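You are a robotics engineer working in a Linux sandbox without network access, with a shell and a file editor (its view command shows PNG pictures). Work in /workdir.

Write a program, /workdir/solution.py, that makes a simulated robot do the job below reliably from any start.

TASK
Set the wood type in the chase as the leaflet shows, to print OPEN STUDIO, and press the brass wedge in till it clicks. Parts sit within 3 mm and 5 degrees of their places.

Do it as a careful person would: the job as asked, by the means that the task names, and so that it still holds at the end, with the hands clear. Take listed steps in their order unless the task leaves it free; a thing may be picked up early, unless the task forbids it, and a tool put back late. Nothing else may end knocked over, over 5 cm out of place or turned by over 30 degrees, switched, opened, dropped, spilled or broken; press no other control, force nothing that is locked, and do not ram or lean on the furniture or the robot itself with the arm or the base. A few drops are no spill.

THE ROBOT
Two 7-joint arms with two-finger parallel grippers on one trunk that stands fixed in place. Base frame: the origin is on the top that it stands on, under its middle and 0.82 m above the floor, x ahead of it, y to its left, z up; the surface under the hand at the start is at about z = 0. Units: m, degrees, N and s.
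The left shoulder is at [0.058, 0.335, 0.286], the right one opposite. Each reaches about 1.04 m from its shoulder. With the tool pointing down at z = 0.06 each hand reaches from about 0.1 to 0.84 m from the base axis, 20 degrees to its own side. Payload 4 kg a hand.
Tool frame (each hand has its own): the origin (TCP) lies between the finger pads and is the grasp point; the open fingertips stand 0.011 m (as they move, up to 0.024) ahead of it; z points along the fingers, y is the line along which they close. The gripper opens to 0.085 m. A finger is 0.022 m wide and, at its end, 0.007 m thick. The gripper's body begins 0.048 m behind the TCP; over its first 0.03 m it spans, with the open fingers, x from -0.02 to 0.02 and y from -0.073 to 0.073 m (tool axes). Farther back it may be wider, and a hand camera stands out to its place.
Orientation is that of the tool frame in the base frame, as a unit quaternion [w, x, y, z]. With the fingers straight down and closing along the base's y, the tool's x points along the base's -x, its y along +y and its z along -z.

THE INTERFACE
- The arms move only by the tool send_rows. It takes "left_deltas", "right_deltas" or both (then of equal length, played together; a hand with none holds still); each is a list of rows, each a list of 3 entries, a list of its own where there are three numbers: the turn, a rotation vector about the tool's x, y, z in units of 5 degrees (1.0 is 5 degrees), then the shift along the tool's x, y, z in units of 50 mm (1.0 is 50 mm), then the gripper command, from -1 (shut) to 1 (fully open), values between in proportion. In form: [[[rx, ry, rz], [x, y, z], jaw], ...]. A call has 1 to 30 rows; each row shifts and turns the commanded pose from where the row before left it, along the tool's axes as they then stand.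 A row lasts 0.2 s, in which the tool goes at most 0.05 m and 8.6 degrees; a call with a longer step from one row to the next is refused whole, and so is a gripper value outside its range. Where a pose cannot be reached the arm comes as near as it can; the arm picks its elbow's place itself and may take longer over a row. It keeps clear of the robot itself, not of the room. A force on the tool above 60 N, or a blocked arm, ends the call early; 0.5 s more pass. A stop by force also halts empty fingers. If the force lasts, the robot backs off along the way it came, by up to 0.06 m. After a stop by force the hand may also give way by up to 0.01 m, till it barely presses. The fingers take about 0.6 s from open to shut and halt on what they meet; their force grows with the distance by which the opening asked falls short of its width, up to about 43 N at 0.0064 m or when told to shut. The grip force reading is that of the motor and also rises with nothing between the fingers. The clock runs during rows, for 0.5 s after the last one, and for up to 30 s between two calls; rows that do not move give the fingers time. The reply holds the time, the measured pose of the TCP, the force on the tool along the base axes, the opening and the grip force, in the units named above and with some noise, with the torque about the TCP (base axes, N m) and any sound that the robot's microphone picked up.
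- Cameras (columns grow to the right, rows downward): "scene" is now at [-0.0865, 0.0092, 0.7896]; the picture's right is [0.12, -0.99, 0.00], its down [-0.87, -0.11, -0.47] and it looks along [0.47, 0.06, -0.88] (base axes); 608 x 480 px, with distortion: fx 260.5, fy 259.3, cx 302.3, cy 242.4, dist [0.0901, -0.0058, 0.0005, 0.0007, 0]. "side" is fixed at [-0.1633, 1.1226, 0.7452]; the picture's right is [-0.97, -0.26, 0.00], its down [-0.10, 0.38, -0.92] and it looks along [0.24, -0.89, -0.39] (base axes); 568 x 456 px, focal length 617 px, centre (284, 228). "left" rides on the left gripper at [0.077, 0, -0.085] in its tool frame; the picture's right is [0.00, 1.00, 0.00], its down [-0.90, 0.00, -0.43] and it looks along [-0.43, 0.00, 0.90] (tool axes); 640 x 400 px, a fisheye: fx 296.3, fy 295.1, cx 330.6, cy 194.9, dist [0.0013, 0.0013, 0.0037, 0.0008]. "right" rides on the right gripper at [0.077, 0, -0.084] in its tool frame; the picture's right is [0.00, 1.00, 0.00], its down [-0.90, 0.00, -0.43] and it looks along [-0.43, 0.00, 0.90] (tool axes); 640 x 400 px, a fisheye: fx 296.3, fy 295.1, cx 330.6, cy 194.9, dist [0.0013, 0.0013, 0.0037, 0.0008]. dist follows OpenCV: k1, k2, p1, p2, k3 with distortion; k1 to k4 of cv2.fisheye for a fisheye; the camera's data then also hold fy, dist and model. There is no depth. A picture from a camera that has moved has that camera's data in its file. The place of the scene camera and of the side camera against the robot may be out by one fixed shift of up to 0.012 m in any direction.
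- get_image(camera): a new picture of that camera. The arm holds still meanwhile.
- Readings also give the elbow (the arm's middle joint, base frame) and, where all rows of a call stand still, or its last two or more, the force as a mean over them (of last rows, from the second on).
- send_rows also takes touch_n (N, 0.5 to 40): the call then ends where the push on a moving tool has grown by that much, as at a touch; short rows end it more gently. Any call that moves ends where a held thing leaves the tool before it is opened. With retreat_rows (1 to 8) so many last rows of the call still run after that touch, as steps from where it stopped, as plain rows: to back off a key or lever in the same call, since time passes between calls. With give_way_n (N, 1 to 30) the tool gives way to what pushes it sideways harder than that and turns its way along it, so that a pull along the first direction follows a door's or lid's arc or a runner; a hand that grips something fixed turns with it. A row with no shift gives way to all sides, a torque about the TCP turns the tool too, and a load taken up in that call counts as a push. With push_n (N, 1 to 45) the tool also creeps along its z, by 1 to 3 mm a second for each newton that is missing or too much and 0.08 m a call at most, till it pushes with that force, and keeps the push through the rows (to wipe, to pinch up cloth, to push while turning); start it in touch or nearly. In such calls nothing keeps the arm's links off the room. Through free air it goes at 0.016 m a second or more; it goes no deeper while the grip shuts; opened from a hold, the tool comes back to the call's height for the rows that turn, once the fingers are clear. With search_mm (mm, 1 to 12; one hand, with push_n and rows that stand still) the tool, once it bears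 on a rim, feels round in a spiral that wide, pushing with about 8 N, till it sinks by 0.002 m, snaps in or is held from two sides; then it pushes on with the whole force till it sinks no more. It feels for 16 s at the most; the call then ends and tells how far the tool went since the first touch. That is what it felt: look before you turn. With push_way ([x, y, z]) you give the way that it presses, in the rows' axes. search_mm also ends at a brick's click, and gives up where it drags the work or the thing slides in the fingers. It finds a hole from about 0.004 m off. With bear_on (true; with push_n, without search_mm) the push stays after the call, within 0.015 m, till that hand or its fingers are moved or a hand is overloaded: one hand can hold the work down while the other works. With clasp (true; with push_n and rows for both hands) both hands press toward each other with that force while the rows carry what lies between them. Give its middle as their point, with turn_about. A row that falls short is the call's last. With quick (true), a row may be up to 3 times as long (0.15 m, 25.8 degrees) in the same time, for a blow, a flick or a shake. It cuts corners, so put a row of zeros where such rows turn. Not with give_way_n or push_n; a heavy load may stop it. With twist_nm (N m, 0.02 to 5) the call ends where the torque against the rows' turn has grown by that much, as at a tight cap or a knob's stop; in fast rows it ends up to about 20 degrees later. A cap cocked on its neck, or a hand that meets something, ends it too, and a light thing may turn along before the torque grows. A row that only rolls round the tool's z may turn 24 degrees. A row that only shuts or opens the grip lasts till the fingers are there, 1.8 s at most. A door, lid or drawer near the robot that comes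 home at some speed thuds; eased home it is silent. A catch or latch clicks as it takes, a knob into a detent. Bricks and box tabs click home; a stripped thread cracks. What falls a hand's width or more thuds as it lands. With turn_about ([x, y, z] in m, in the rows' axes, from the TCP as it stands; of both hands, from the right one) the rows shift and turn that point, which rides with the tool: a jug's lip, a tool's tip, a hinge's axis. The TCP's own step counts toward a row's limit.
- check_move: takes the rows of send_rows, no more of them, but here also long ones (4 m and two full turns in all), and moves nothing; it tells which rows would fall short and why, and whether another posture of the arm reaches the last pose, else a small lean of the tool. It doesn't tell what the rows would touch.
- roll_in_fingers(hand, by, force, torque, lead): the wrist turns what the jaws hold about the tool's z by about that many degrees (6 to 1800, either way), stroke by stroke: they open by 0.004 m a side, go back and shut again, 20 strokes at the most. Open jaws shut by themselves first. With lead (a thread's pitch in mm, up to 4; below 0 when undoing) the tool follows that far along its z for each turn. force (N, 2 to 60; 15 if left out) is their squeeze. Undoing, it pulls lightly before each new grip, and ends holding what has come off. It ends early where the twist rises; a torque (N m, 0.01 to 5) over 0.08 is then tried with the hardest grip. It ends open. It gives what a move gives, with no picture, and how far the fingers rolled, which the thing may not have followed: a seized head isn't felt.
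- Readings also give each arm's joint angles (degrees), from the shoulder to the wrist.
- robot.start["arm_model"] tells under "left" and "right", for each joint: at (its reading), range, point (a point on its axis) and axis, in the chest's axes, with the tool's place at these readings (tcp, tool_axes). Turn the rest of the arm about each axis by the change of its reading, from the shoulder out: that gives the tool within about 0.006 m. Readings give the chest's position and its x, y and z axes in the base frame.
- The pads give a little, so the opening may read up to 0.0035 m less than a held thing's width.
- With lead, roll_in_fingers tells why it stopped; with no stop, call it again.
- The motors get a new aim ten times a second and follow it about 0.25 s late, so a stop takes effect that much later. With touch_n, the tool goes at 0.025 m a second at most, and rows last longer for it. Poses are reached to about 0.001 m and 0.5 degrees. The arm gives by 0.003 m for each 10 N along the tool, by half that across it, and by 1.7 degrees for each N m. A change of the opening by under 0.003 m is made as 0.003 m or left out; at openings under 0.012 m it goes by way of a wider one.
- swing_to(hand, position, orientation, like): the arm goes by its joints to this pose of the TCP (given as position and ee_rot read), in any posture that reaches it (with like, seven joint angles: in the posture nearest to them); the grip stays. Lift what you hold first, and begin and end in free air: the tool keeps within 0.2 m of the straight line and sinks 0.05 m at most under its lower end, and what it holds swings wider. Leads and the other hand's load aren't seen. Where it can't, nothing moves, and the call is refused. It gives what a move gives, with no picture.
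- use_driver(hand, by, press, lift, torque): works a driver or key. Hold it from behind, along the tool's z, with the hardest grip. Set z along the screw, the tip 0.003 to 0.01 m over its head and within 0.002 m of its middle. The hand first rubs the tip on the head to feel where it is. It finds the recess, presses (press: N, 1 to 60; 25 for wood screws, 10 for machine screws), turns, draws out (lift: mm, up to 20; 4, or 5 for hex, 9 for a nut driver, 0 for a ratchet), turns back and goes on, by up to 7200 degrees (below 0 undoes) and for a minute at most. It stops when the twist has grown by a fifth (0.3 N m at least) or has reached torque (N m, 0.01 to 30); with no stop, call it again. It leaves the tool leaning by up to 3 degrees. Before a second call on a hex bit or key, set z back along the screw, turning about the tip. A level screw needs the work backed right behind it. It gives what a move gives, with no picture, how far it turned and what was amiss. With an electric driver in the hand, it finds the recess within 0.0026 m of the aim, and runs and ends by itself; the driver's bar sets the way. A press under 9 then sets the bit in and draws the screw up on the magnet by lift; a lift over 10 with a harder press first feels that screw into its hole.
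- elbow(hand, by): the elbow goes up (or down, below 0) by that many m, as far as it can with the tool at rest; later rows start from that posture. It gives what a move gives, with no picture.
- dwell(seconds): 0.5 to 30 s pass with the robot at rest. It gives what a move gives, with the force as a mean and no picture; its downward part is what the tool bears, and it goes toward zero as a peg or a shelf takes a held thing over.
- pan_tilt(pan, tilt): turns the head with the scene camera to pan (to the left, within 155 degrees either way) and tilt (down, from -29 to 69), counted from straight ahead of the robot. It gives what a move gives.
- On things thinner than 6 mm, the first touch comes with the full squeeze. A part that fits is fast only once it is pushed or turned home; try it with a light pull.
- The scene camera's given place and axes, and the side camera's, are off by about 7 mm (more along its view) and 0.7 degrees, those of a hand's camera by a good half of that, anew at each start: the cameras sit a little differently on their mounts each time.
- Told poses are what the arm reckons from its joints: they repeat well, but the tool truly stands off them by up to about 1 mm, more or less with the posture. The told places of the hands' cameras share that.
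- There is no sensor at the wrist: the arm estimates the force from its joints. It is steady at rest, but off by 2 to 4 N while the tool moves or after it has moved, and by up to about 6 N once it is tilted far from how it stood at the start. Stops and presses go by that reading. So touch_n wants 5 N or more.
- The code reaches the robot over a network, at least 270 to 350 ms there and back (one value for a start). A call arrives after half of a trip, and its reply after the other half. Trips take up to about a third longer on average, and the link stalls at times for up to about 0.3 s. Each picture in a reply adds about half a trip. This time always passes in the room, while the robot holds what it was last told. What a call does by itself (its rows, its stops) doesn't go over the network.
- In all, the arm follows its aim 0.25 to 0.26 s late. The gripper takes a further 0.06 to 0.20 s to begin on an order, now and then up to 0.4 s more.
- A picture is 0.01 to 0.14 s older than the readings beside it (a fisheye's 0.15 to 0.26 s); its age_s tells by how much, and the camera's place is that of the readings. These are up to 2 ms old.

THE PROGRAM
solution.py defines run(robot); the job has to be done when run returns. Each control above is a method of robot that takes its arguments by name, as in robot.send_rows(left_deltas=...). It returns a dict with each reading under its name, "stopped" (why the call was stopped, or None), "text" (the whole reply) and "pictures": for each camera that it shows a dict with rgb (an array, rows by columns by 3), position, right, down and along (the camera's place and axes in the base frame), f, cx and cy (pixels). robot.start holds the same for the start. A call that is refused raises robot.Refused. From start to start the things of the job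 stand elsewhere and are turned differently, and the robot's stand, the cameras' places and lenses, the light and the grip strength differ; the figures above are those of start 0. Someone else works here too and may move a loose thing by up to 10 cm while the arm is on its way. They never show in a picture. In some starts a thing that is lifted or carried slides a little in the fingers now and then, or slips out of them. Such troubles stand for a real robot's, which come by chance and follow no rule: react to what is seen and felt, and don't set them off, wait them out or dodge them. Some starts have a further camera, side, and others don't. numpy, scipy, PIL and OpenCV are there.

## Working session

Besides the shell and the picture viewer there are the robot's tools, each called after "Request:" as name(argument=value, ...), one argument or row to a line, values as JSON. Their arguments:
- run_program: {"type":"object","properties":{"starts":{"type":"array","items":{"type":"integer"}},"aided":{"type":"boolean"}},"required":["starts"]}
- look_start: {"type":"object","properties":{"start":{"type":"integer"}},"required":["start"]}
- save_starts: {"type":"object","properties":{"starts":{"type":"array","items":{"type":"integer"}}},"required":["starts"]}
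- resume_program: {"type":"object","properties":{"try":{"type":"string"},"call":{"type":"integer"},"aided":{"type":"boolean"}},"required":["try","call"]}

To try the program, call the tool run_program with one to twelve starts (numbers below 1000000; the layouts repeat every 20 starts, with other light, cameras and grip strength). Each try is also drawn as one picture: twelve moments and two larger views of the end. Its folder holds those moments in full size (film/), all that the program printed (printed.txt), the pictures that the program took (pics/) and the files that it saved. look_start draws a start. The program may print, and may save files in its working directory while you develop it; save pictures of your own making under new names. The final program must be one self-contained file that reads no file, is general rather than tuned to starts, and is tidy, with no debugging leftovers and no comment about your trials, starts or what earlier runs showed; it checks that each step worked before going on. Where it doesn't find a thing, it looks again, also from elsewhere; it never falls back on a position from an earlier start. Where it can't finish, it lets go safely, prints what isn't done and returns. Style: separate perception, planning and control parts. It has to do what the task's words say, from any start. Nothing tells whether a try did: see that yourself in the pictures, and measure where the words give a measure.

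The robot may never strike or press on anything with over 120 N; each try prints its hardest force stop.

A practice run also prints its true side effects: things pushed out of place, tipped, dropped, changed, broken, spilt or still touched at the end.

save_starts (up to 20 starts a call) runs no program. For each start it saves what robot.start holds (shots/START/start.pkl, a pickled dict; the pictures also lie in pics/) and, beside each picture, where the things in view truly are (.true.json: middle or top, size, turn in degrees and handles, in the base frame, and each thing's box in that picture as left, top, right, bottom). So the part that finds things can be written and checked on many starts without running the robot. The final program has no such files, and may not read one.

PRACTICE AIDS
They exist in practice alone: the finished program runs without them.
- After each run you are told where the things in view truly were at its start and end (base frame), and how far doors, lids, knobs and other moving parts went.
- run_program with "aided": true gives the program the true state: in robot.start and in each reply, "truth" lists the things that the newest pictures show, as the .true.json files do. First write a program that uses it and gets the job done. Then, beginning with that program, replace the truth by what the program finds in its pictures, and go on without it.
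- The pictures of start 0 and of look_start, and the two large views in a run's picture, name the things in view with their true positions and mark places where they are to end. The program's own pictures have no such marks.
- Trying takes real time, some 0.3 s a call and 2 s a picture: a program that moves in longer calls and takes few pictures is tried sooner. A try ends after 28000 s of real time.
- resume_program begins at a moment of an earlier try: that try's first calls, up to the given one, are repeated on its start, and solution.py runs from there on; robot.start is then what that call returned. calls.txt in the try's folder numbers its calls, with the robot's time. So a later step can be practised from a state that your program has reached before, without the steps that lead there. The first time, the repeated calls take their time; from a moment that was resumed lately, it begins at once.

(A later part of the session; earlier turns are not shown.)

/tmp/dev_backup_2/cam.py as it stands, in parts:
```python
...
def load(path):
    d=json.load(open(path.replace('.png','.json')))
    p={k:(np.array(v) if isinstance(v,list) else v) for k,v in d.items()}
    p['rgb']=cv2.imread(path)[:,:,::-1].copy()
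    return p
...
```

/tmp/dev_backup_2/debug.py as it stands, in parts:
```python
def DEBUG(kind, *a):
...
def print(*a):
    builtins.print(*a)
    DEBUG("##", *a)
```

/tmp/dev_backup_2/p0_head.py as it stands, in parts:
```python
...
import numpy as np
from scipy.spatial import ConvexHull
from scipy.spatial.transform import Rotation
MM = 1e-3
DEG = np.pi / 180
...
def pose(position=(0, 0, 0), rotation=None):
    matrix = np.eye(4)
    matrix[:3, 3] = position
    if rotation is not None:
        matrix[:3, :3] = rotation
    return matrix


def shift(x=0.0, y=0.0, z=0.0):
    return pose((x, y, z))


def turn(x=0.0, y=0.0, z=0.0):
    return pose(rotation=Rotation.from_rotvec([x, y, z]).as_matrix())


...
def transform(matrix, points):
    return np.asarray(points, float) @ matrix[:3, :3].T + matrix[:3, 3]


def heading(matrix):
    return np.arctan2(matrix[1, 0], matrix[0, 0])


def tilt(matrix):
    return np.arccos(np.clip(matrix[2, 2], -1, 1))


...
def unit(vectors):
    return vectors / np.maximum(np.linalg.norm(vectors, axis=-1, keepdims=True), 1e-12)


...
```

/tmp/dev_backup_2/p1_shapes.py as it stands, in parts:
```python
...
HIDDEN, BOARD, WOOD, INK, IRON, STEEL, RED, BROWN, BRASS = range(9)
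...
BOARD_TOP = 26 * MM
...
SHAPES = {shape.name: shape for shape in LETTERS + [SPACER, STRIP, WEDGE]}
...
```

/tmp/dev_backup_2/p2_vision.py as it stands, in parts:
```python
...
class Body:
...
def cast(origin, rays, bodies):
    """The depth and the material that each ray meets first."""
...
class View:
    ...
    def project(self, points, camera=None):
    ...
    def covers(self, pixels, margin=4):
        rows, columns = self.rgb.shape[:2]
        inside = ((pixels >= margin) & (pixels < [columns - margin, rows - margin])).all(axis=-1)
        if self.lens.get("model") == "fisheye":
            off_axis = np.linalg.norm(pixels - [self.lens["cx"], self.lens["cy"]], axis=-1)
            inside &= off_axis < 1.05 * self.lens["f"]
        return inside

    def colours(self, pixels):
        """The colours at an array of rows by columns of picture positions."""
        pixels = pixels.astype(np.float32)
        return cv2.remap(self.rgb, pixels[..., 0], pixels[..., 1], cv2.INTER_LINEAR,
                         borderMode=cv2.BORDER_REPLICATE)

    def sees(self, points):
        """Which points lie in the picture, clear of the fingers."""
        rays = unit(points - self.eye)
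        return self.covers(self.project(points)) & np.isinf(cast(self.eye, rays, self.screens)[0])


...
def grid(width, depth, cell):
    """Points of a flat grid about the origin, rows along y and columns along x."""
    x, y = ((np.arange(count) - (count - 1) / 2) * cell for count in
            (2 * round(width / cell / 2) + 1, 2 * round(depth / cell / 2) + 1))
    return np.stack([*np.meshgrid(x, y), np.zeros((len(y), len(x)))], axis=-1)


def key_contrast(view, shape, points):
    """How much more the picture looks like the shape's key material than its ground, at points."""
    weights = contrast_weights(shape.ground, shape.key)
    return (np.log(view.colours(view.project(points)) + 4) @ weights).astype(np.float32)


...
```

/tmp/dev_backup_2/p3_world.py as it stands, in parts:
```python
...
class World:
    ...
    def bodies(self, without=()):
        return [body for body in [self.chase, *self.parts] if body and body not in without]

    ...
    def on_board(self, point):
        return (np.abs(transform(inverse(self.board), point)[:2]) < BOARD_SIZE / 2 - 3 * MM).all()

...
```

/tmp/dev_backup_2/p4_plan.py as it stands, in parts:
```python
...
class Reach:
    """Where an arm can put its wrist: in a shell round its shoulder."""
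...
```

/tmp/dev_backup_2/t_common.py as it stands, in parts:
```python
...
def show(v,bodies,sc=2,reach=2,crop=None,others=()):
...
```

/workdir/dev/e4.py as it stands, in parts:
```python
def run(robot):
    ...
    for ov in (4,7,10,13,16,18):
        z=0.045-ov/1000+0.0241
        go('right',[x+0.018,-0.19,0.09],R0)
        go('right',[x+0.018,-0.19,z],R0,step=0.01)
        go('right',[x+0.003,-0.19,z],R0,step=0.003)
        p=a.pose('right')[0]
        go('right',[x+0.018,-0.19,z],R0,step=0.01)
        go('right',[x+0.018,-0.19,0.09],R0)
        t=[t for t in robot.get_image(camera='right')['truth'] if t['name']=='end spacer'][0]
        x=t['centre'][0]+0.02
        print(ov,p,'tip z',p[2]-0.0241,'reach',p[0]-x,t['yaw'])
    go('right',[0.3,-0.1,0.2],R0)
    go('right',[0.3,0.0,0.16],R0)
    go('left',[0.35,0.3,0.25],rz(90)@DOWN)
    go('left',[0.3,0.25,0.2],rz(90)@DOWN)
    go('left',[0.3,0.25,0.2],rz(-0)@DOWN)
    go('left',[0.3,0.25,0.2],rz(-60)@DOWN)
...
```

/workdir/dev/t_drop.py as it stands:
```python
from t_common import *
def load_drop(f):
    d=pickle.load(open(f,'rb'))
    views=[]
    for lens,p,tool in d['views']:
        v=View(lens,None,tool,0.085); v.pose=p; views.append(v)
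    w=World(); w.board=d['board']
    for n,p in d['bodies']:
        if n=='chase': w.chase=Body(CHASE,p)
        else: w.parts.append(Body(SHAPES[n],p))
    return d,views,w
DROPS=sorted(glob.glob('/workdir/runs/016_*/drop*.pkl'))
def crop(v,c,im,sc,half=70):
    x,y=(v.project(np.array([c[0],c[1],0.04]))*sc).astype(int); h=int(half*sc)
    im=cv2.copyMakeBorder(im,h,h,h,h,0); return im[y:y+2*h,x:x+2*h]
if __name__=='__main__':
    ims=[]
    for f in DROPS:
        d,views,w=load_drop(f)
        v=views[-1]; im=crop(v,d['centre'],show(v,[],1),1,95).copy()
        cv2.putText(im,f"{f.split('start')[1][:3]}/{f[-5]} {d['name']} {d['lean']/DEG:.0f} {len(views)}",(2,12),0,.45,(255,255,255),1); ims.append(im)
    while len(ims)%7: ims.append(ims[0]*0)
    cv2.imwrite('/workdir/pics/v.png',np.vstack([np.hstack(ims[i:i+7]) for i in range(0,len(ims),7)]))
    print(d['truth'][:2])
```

View /workdir/pics/v.png

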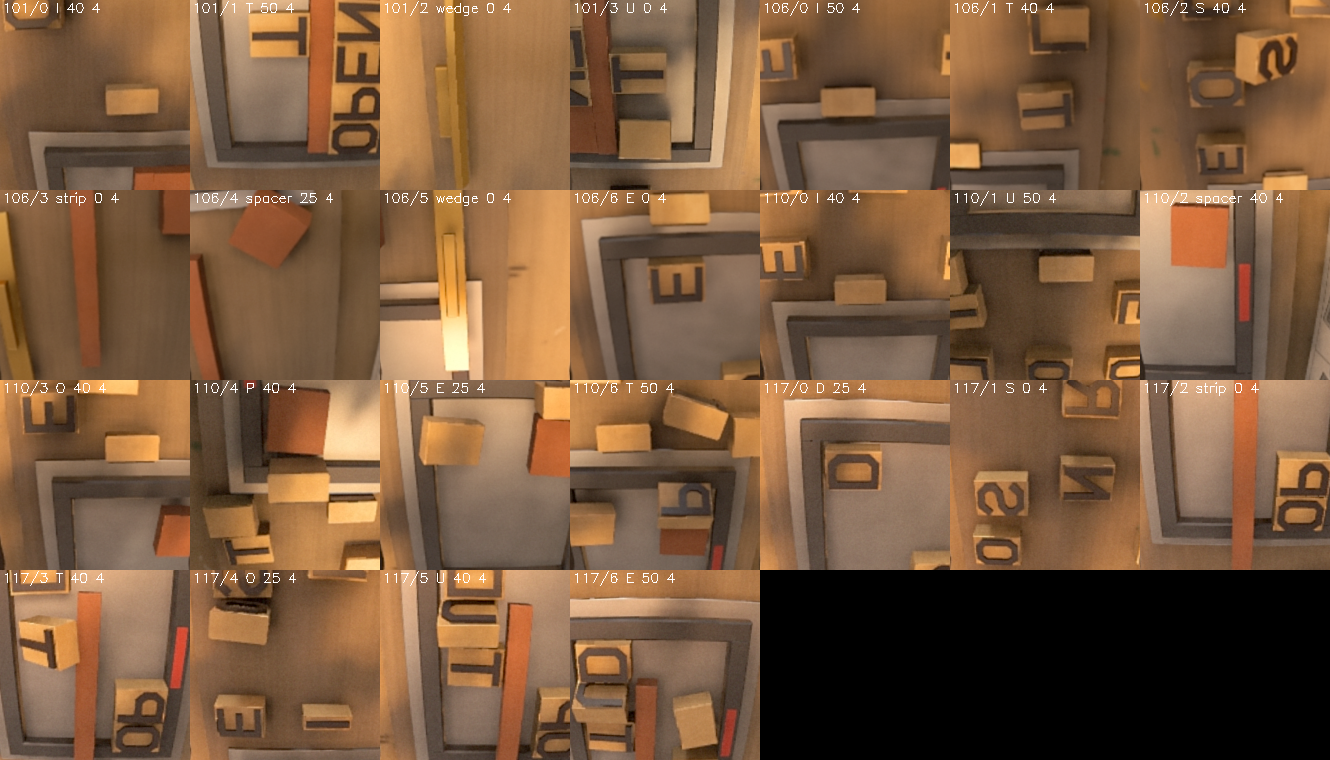

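```bash
cd /workdir/dev; cat > p3b_tumble.py <<'EOF'
# ======================================================================================
# Perception: a part that has fallen and may lie any way up
# ======================================================================================

CORNERS = np.array(list(itertools.product((-0.5, 0.5), repeat=3)))      # of a unit box
BOX_EDGES = np.array([(a, b) for a, b in itertools.combinations(range(8), 2)
                      if np.abs(CORNERS[a] - CORNERS[b]).sum() == 1])
HALF_TURNS = [np.eye(4), turn(z=np.pi), turn(x=np.pi), turn(y=np.pi)]


class EdgeMap:
    """The edges in a picture that no known thing explains, laid onto a level plane, by direction."""
    CELL, SIDE, DIRECTIONS = 0.7 * MM, 0.36, 12

    def __init__(self, view, centre, known):
        self.eye = view.eye
        points = grid(self.SIDE, self.SIDE, self.CELL) + [centre[0], centre[1], BOARD_TOP + 15 * MM]
        self.corner = points[0, 0]
        picture = cv2.GaussianBlur(np.log(view.colours(view.project(points)) + 4), (0, 0), 1)
        down, right = np.gradient(picture, axis=(0, 1))
        change = np.stack([np.linalg.norm(down * np.cos(angle) - right * np.sin(angle), axis=2)
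                           for angle in np.arange(self.DIRECTIONS) * np.pi / self.DIRECTIONS])
        change = np.maximum(change - 1.5 * np.roll(change, self.DIRECTIONS // 2, axis=0), 0)
        self.strength = (change / (change + 0.04) * (1 - self.explained(view, known, change.shape))).astype(np.float32)
        self.strength[:, ~view.sees(points.reshape(-1, 3)).reshape(points.shape[:2])] = 0.2
        self.spread = self.strength

    def cells(self, points):
        """Where on the plane points are seen, as column and row."""
        sight = points - self.eye
        on_plane = self.eye[:2] + sight[..., :2] * (self.corner[2] - self.eye[2]) / sight[..., 2:]
        return ((on_plane - self.corner[:2]) / self.CELL).astype(np.float32)

    def index(self, cells, along):
        """The entries for edges that run through the cells in the given directions."""
        direction = np.rint(np.arctan2(along[..., 1], along[..., 0]) / np.pi * self.DIRECTIONS).astype(int)
        column, row = np.moveaxis(np.clip(cells + 0.5, 0, self.SIDE / self.CELL - 1).astype(int), -1, 0)
        return direction % self.DIRECTIONS, row, column

    def explained(self, view, known, size):
        marks = np.zeros(size, np.float32)
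        for body in known:
            points = transform(body.pose, body.shape.points)
            shows = cast(view.eye, unit(points - view.eye), known)[0] > np.linalg.norm(points - view.eye, axis=1) - MM
            points, tangents = points[shows], body.shape.tangents[shows] @ body.pose[:3, :3].T
            marks[self.index(self.cells(points), self.cells(points + tangents * MM) - self.cells(points))] = 0.8
        return maximum_filter(marks, 5, mode="wrap")

    def soften(self, tolerance):
        """Let edges count that are off by about the tolerance."""
        cells = tolerance / self.CELL
        self.spread = gaussian_filter(maximum_filter(self.strength, (1, 1 + 2 * int(cells), 1 + 2 * int(cells))),
                                      (0, 0.7 * cells, 0.7 * cells))

    def agreement(self, size, centres, axes):
        """The mean strength along the visible edges of many boxes of one size."""
        corners = self.cells(centres[:, None] + (CORNERS * size) @ axes.transpose(0, 2, 1))
        start, along = corners[:, BOX_EDGES[:, 0]], corners[:, BOX_EDGES[:, 1]] - corners[:, BOX_EDGES[:, 0]]
        eye = ((self.eye - centres)[:, None] @ axes) / size
        weight = (eye * CORNERS[BOX_EDGES].sum(axis=1) > 0.5).any(axis=2) * np.linalg.norm(along, axis=2)
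        shares = np.linspace(0.1, 0.9, 4 if size.max() < 0.05 else 9, dtype=np.float32)[:, None, None, None]
        strength = self.spread[self.index(start + shares * along, along)].mean(axis=0)
        return (strength * weight).sum(axis=1) / weight.sum(axis=1)


def resting_boxes(world, size, centre, radius, count, random):
    """Random boxes with one axis level, half of them lying flat, each let down onto what is there."""
    roll = np.where(random.random(count) < 0.4, random.integers(2, size=count) / 2, random.random(count)) * np.pi
    axes = Rotation.from_euler("xz", np.c_[roll, random.random(count) * np.pi]).as_matrix()
    order = (np.arange(3) + random.integers(3, size=(count, 1))) % 3
    axes = np.take_along_axis(axes, order[:, None], axis=2).astype(np.float32)
    places = random.uniform(-radius, radius, (count, 2))

    side = 2 * radius + np.linalg.norm(size) + 4 * MM
    ground = grid(side, side, MM) + [centre[0], centre[1], 0]
    above = np.array([centre[0], centre[1], 20.0])
    rays = unit(ground.reshape(-1, 3) - above)
    heights = above[2] + cast(above, rays, world.bodies())[0] * rays[:, 2]
    heights = np.maximum(heights, BOARD_TOP * world.on_board(ground.reshape(-1, 3))).reshape(ground.shape[:2])
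    heights = minimum_filter(heights, 7)
    lowest = np.full(count, -np.inf)
    for point in itertools.product(np.linspace(-0.5, 0.5, 5), repeat=3):
        if np.abs(point).max() == 0.5:
            offset = axes @ (point * size).astype(np.float32)
            column, row = np.rint((places + offset[:, :2]) / MM).astype(int).T + len(heights) // 2
            lowest = np.maximum(lowest, heights[row, column] - offset[:, 2])
    return np.c_[places + centre[:2], lowest + MM], axes


def find_fallen(world, views, shape, centre, radius):
    """The pose of a part that lies anyhow round a place, from several views; None if it isn't there.

    Its body is a box.  Many resting boxes are tried, and the best are shaken till they fit.
    """
    random = np.random.default_rng(0)
    maps = [EdgeMap(view, centre, world.bodies()) for view in views]

    def agreement(centres, axes):
        return np.concatenate([np.mean([edges.agreement(shape.size, centres[first:first + 5000], axes[first:first + 5000])
                                        for edges in maps], axis=0) for first in range(0, len(centres), 5000)])

    centres, axes = resting_boxes(world, shape.size, centre, radius, 400000, random)
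    for kept, tolerance, shakes in ((4000, 2.2 * MM, 14), (600, 1.4 * MM, 40), (60, 0.6 * MM, 150)):
        for edges in maps:
            edges.soften(tolerance)
        scores = agreement(centres, axes)
        best = np.argsort(-scores)[:kept]
        centres, axes, scores = centres[best], axes[best], scores[best]
        for _ in range(shakes):
            steps = random.normal(size=(kept, 6)) * tolerance * random.random((kept, 1))
            moved = centres + steps[:, :3], axes @ Rotation.from_rotvec(steps[:, 3:] / turning_radii(shape)).as_matrix()
            trial = agreement(*moved)
            better = trial > scores
            centres[better], axes[better], scores[better] = moved[0][better], moved[1][better], trial[better]
    best = np.argmax(scores)
    DEBUG("fallen", shape.name, np.round(centres[best] * 1e3, 1), np.round(scores[best], 2))
    box = pose(centres[best], Rotation.from_matrix(axes[best]).as_matrix())
    choices = [Body(shape, box @ flip @ shift(z=-shape.size[2] / 2)) for flip in HALF_TURNS]
    return scores[best], max(choices, key=lambda body: sum(relief_shows(view, body, world.bodies()) for view in views) + 1e-3 * body.pose[2, 2])


def turning_radii(shape):
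    """How far the corners of a part move for each radian about its x, y and z."""
    return np.sqrt(shape.size @ shape.size - shape.size ** 2) / 2


def relief_shows(view, body, others):
    """Positive as far as a picture shows ink where the body's letter would be, negative where it shows none."""
    if body.shape.key != INK:
        return 0.0
    points = (grid(0.06, 0.06, MM) + body.middle).reshape(-1, 3)
    rays = unit(points - view.eye)
    depth, material = cast(view.eye, rays, [body])
    shows = (depth < cast(view.eye, rays, [*others, *view.screens])[0]) & view.covers(view.project(points))
    if (material[shows] == WOOD).sum() < 50:
        return 0.0
    contrast = key_contrast(view, body.shape, points[None])[0]
    contrast -= np.median(contrast[shows & (material == WOOD)])
    return np.clip(contrast[shows & (material == INK)] - 0.3, -0.3, 0.3).sum()


EOF
sed -i 's/^from scipy.spatial import ConvexHull/from scipy.ndimage import gaussian_filter, maximum_filter, minimum_filter\nfrom scipy.spatial import ConvexHull/' p0_head.py
sed -i 's/        return (np.abs(transform(inverse(self.board), point)\[:2\]) < BOARD_SIZE \/ 2 - 3 \* MM).all()/        return (np.abs(transform(inverse(self.board), point)[..., :2]) < BOARD_SIZE \/ 2 - 3 * MM).all(axis=-1)/' p3_world.py
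git mv 2>/dev/null; mv p6_job.py p7_job.py; mv p5_arm.py p6_arm.py; mv p4_plan.py p5_plan.py; mv p3b_tumble.py p4_fallen.py
cat > t19.py <<'EOF'
from t_drop import *
from multiprocessing import Pool
cv2.setNumThreads(1)
def one(run):
    out=[]; extra=[]
    for f in [f for f in DROPS if run in f]:
        d,views,w=load_drop(f); w.parts+=extra
        if len(sys.argv)>1: views=[views[int(i)] for i in sys.argv[1]]
        t=time.time(); s,b=find_fallen(w,views,SHAPES[d['name']],d['centre'],0.09); t=time.time()-t
        nm={'spacer':'end spacer','strip':'spacing strip','wedge':'locking wedge'}.get(d['name'],f"letter {d['name'].lower()} block")
        tr=min([x for x in d['truth'] if x['name']==nm],key=lambda x:np.linalg.norm(np.array(x['centre'])-d['centre']),default=None)
        print(f.split('start')[1][:3],f[-5],d['name'],f"s{s:.2f} tilt {tilt(b.pose)/DEG:.0f} yaw {heading(b.pose)/DEG:.0f} |",tr and (tr['tilt'],tr['yaw'],((b.middle-tr['centre'])*1e3).round(1)),f"{t:.0f}s",flush=True)
        v=views[-1]; im=show(v,[],2); 
        im=np.ascontiguousarray(im)
        P=transform(b.pose,b.shape.points); ok=cast(v.eye,unit(P-v.eye),[b])[0]>np.linalg.norm(P-v.eye,axis=1)-MM
        for q in (v.project(P[ok])+.5)*2-.5: cv2.circle(im,tuple(np.round(q*16).astype(int)),12,(255,255,0),-1,shift=4)
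        im=crop(v,b.middle,im,2,47).copy(); cv2.putText(im,f"{f.split('start')[1][:3]}/{f[-5]} {d['name']} {s:.2f}",(2,12),0,.45,(255,255,255),1)
        out.append(im); extra.append(b)
    return out
if __name__=='__main__':
    ims=sum(Pool(4).map(one,['start101','start106','start110','start117']),[])
    while len(ims)%7: ims.append(ims[0]*0)
    cv2.imwrite('/workdir/pics/v.png',np.vstack([np.hstack(ims[i:i+7]) for i in range(0,len(ims),7)]))
EOF
nproc; OMP_NUM_THREADS=1 python3 t19.py | sort
```

```text
2
101 0 I s0.76 tilt 72 yaw 89 | (90, -178.0, array([ 0.1, -1.4,  1.3])) 17s
101 1 T s0.61 tilt 3 yaw -91 | (0, -90.0, array([ 0.2, -0.1,  1.6])) 16s
101 2 wedge s0.60 tilt 83 yaw -89 | (90, -89.0, array([-1. ,  0.1, -1.9])) 21s
101 3 U s0.71 tilt 154 yaw 88 | (152, 89.0, array([ 1.2,  1.3, -0.7])) 15s
106 0 I s0.76 tilt 106 yaw 89 | (112, 92.0, array([-0.5,  0.4, -2.1])) 17s
106 1 T s0.63 tilt 3 yaw -85 | (0, -85.0, array([ 0.3,  0.6, -0.3])) 16s
106 2 S s0.64 tilt 42 yaw 88 | (41, -92.0, array([0.8, 0.4, 1.8])) 16s
106 3 strip s0.72 tilt 0 yaw 92 | (0, -88.0, array([ 0.9,  0.6, -0.4])) 19s
106 4 spacer s0.57 tilt 19 yaw 59 | (21, -121.0, array([ 0.6,  0.3, -0.9])) 16s
106 5 wedge s0.62 tilt 13 yaw -88 | (8, -88.0, array([ 0.8, -0.4, -1.6])) 20s
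106 6 E s0.65 tilt 7 yaw -88 | (0, -87.0, array([ 0.3, -0.2, -0.5])) 11s
110 0 I s0.60 tilt 81 yaw 65 | (90, 89.0, array([-0.6, -0.4,  0.7])) 17s
110 1 U s0.64 tilt 180 yaw -84 | (180, -85.0, array([-0.9, -1.3, -0.2])) 16s
110 2 spacer s0.77 tilt 1 yaw 86 | (0, -94.0, array([0.4, 0.6, 0.2])) 16s
110 3 O s0.78 tilt 179 yaw 88 | (180, 88.0, array([-0.3,  0.7, -2.1])) 15s
110 4 P s0.57 tilt 90 yaw -167 | (90, -89.0, array([-0.2, -3.4,  0.7])) 14s
110 5 E s0.64 tilt 162 yaw 81 | (160, -99.0, array([-0.9,  0.2, -0.2])) 16s
110 6 T s0.73 tilt 84 yaw -107 | (90, -65.0, array([-1.4, -3.8,  0.2])) 16s
117 0 D s0.69 tilt 3 yaw -90 | (0, -90.0, array([ 1.9, -0.3,  1.1])) 17s
117 1 S s0.73 tilt 2 yaw 88 | (0, -91.0, array([ 1.1, -0.5,  0.2])) 16s
117 2 strip s0.73 tilt 4 yaw 89 | (5, -91.0, array([ 0.7, -0.7,  0.6])) 20s
117 3 T s0.63 tilt 42 yaw -88 | (41, -86.0, array([-0.4, -0.3,  0.9])) 16s
117 4 O s0.74 tilt 92 yaw 61 | (90, 148.0, array([ 1. , -0.8,  0.4])) 15s
117 5 U s0.55 tilt 81 yaw -114 | (65, -91.0, array([ 1.7, -3.5, -0.2])) 16s
117 6 E s0.67 tilt 177 yaw 12 | (180, -168.0, array([ 0.3, -0.7, -0.7])) 13s
```

View /workdir/pics/v.png

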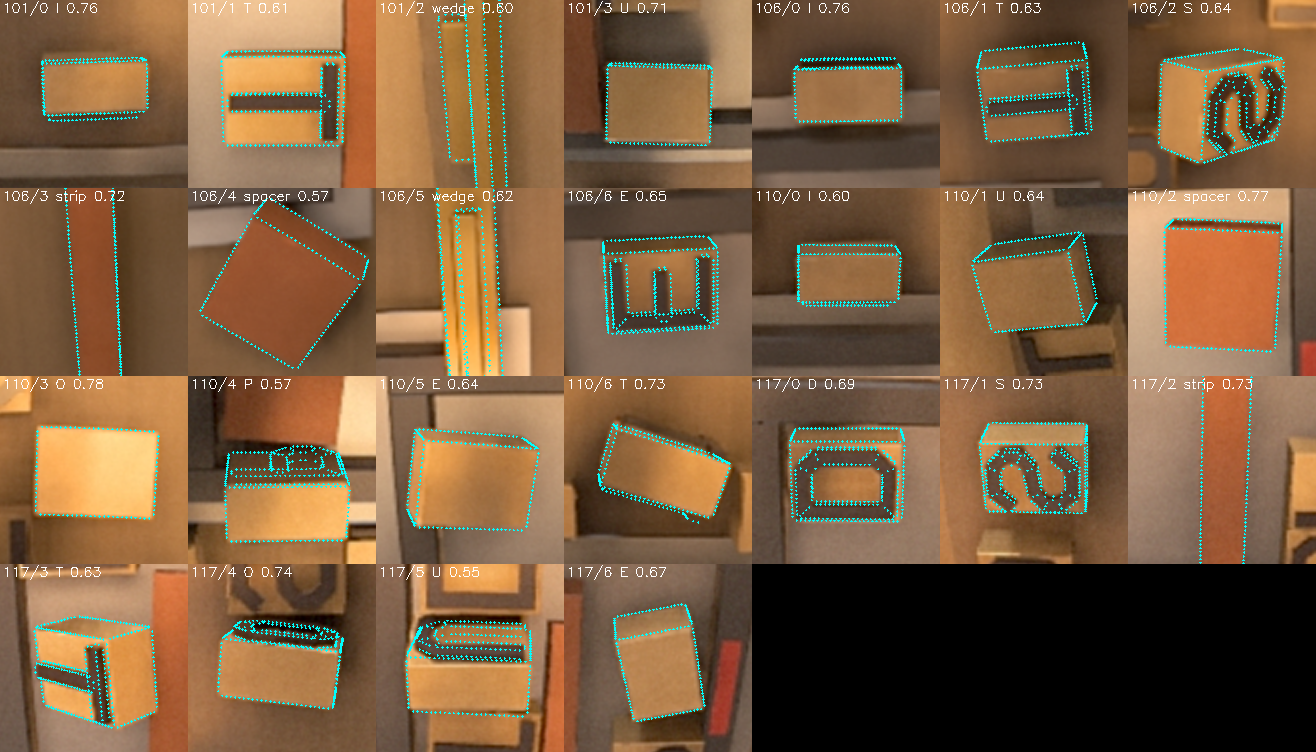

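```bash
cd /workdir/dev; cat > t20.py <<'EOF'
from t_drop import *
from multiprocessing import Pool
cv2.setNumThreads(1)
def one(run):
    extra=[]
    for f in [f for f in DROPS if run in f][:4]:
        d,views,w=load_drop(f); w.parts+=extra; views=views[:3]
        s,b=find_fallen(w,views,SHAPES[d['name']],d['centre'],0.12); w.parts.append(b); extra.append(b)
        s2,b2=find_fallen(w,views,SHAPES[d['name']],d['centre'],0.12)
        print(f.split('start')[1][:3],f[-5],d['name'],f"s{s:.2f} {(b.middle*1e3).round()} t{tilt(b.pose)/DEG:.0f}| false {s2:.2f} {(b2.middle*1e3).round()} t{tilt(b2.pose)/DEG:.0f}",flush=True)
if __name__=='__main__':
    Pool(2).map(one,['start101','start106','start110','start117'])
EOF
OMP_NUM_THREADS=1 python3 t20.py | sort; python3 - <<'EOF'
import sys; sys.path.insert(0,'/workdir/dev')
from t_common import *
st=pickle.load(open(sorted(glob.glob('/workdir/shots/*/start.pkl'))[0],'rb'))
for h in ('right','left'):
    r=Reach(st['arm_model'][h],np.array(st['chest position'])); print(vars(r), st['arm_model'][h]['range'])
EOF
sed -n 1,200p emu.py | head -150
```

```text
101 0 I s0.77 [288. 290.  34.] t74| false 0.30 [324. 237.  41.] t58
101 1 T s0.61 [275. 160.  44.] t2| false 0.32 [397. 130.  44.] t133
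101 2 wedge s0.62 [207. -87.  34.] t83| false 0.47 [290.  41.  33.] t73
101 3 U s0.70 [271. 217.  46.] t155| false 0.32 [273. 208.  61.] t151
106 0 I s0.73 [272. 117.  36.] t99| false 0.33 [337. 109.  30.] t157
106 1 T s0.62 [348. 161.  37.] t6| false 0.39 [471.  46.  20.] t83
106 2 S s0.66 [249. 242.  49.] t41| false 0.40 [269. 123.  47.] t139
106 3 strip s0.72 [ 296. -230.   35.] t0| false 0.46 [ 294. -107.   33.] t19
110 0 I s0.56 [284. 185.  34.] t92| false 0.36 [366. 280.  50.] t107
110 1 U s0.64 [383. 187.  39.] t166| false 0.40 [371. 213.  53.] t157
110 2 spacer s0.75 [331. 105.  39.] t1| false 0.42 [455.  43.  23.] t82
110 3 O s0.76 [266. 241.  36.] t179| false 0.47 [369. 216.  40.] t177
117 0 D s0.71 [277.  52.  43.] t2| false 0.34 [314. 115.  26.] t162
117 1 S s0.72 [249. 258.  38.] t2| false 0.32 [277. 388.  42.] t87
117 2 strip s0.74 [305. -46.  47.] t5| false 0.47 [ 426. -105.   36.] t11
117 3 T s0.64 [280.   3.  52.] t41| false 0.42 [439. -25.  15.] t64
{'shoulder': array([ 0.06, -0.34,  0.29]), 'hand_length': np.float64(0.30950001615508843), 'nearest': np.float64(0.25324413285129066), 'farthest': np.float64(0.7201371746736372)} [[-175.0, 175.0], [-126.0, 126.0], [-175.0, 175.0], [2.0, 145.0], [-175.0, 175.0], [-117.0, 117.0], [-175.0, 175.0]]
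{'shoulder': array([0.06, 0.34, 0.29]), 'hand_length': np.float64(0.3095000646203487), 'nearest': np.float64(0.25327957852552485), 'farthest': np.float64(0.7202642985165751)} [[-175.0, 175.0], [-126.0, 126.0], [-175.0, 175.0], [2.0, 145.0], [-175.0, 175.0], [-117.0, 117.0], [-175.0, 175.0]]
from t_common import *
class Emu:
    def __init__(s,start,hand):
        m=start['arm_model'][hand]; s.at=np.array(m['at'])*DEG; s.pt=np.array(m['point'])+start['chest position']; s.ax=np.array(m['axis'])
        s.rng=np.array(m['range'])*DEG
        w,x,y,z=start[hand+'_ee_rot']; s.T0=pose(start[hand+'_position'],Rotation.from_quat([x,y,z,w]).as_matrix())
    def fk(s,q):
        T=np.eye(4); P=[];A=[]
        for i in range(7):
            P.append(transform(T,s.pt[i])); A.append(T[:3,:3]@s.ax[i])
            T=T@shift(*s.pt[i])@turn(*(s.ax[i]*(q[i]-s.at[i])))@shift(*-s.pt[i])
        return T@s.T0,np.array(P),np.array(A)
    def ik(s,q,goal,w=np.ones(7)):
        for _ in range(6):
            T,P,A=s.fk(q); e=np.r_[goal[:3,3]-T[:3,3],Rotation.from_matrix(goal[:3,:3]@T[:3,:3].T).as_rotvec()]
            J=np.vstack([np.cross(A,T[:3,3]-P).T,A.T])
            free=np.ones(7)
            for _ in range(3):
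                Jw=J*w*free; dq=w*free*(Jw.T@np.linalg.solve(Jw@Jw.T+1e-5*np.eye(6),e))
                hit=((q+dq<s.rng[:,0])|(q+dq>s.rng[:,1]))&(free>0)
                if not hit.any(): break
                free[hit]=0
            q=np.clip(q+dq,s.rng[:,0],s.rng[:,1])
        return q
    def follow(s,q,ways):
        out=[q]
        for g in ways:
            for t in between(s.fk(q)[0],g,0.01,3*DEG): q=s.ik(q,t); out.append(q)
        return out
    def swivel(s,q):
        T,P,A=s.fk(q); S,E,W=P[1],P[3],P[5]; a=unit(W-S); up=unit(np.array([0,0,1.])-a*a[2]); side=np.cross(up,a)
        return np.degrees(np.arctan2((E-S)@side,(E-S)@up))
    def balls(s,q):
        T,P,A=s.fk(q); S,E,W=P[1],P[3],P[5]; t=np.linspace(0,1,12)[:,None]; u=np.linspace(-1,1,5)[:,None]
        return np.vstack([S+t*(E-S),E+t*(W-E),E+u*A[3]*0.035,W+u*A[5]*0.02,W+t*(T[:3,3]-W)*.6])
def lamp(off):
    c=np.array(LAMP_C)+off; n=unit(np.array(LAMP_N)); a=unit(np.cross(n,[0,0,1])); b=np.cross(n,a); t=np.linspace(0,6.283,60)[:,None]
    return np.vstack([c-n*d+r*(a*np.cos(t)+b*np.sin(t)) for d,r in [(0,.095),(0,.07),(0,.04),(.02,.08),(.04,.065),(.06,.05),(.08,.035),(.12,.03)]])
def clear(e,q,L): return np.linalg.norm(e.balls(q)[:,None]-L,axis=2).min()-0.05
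```

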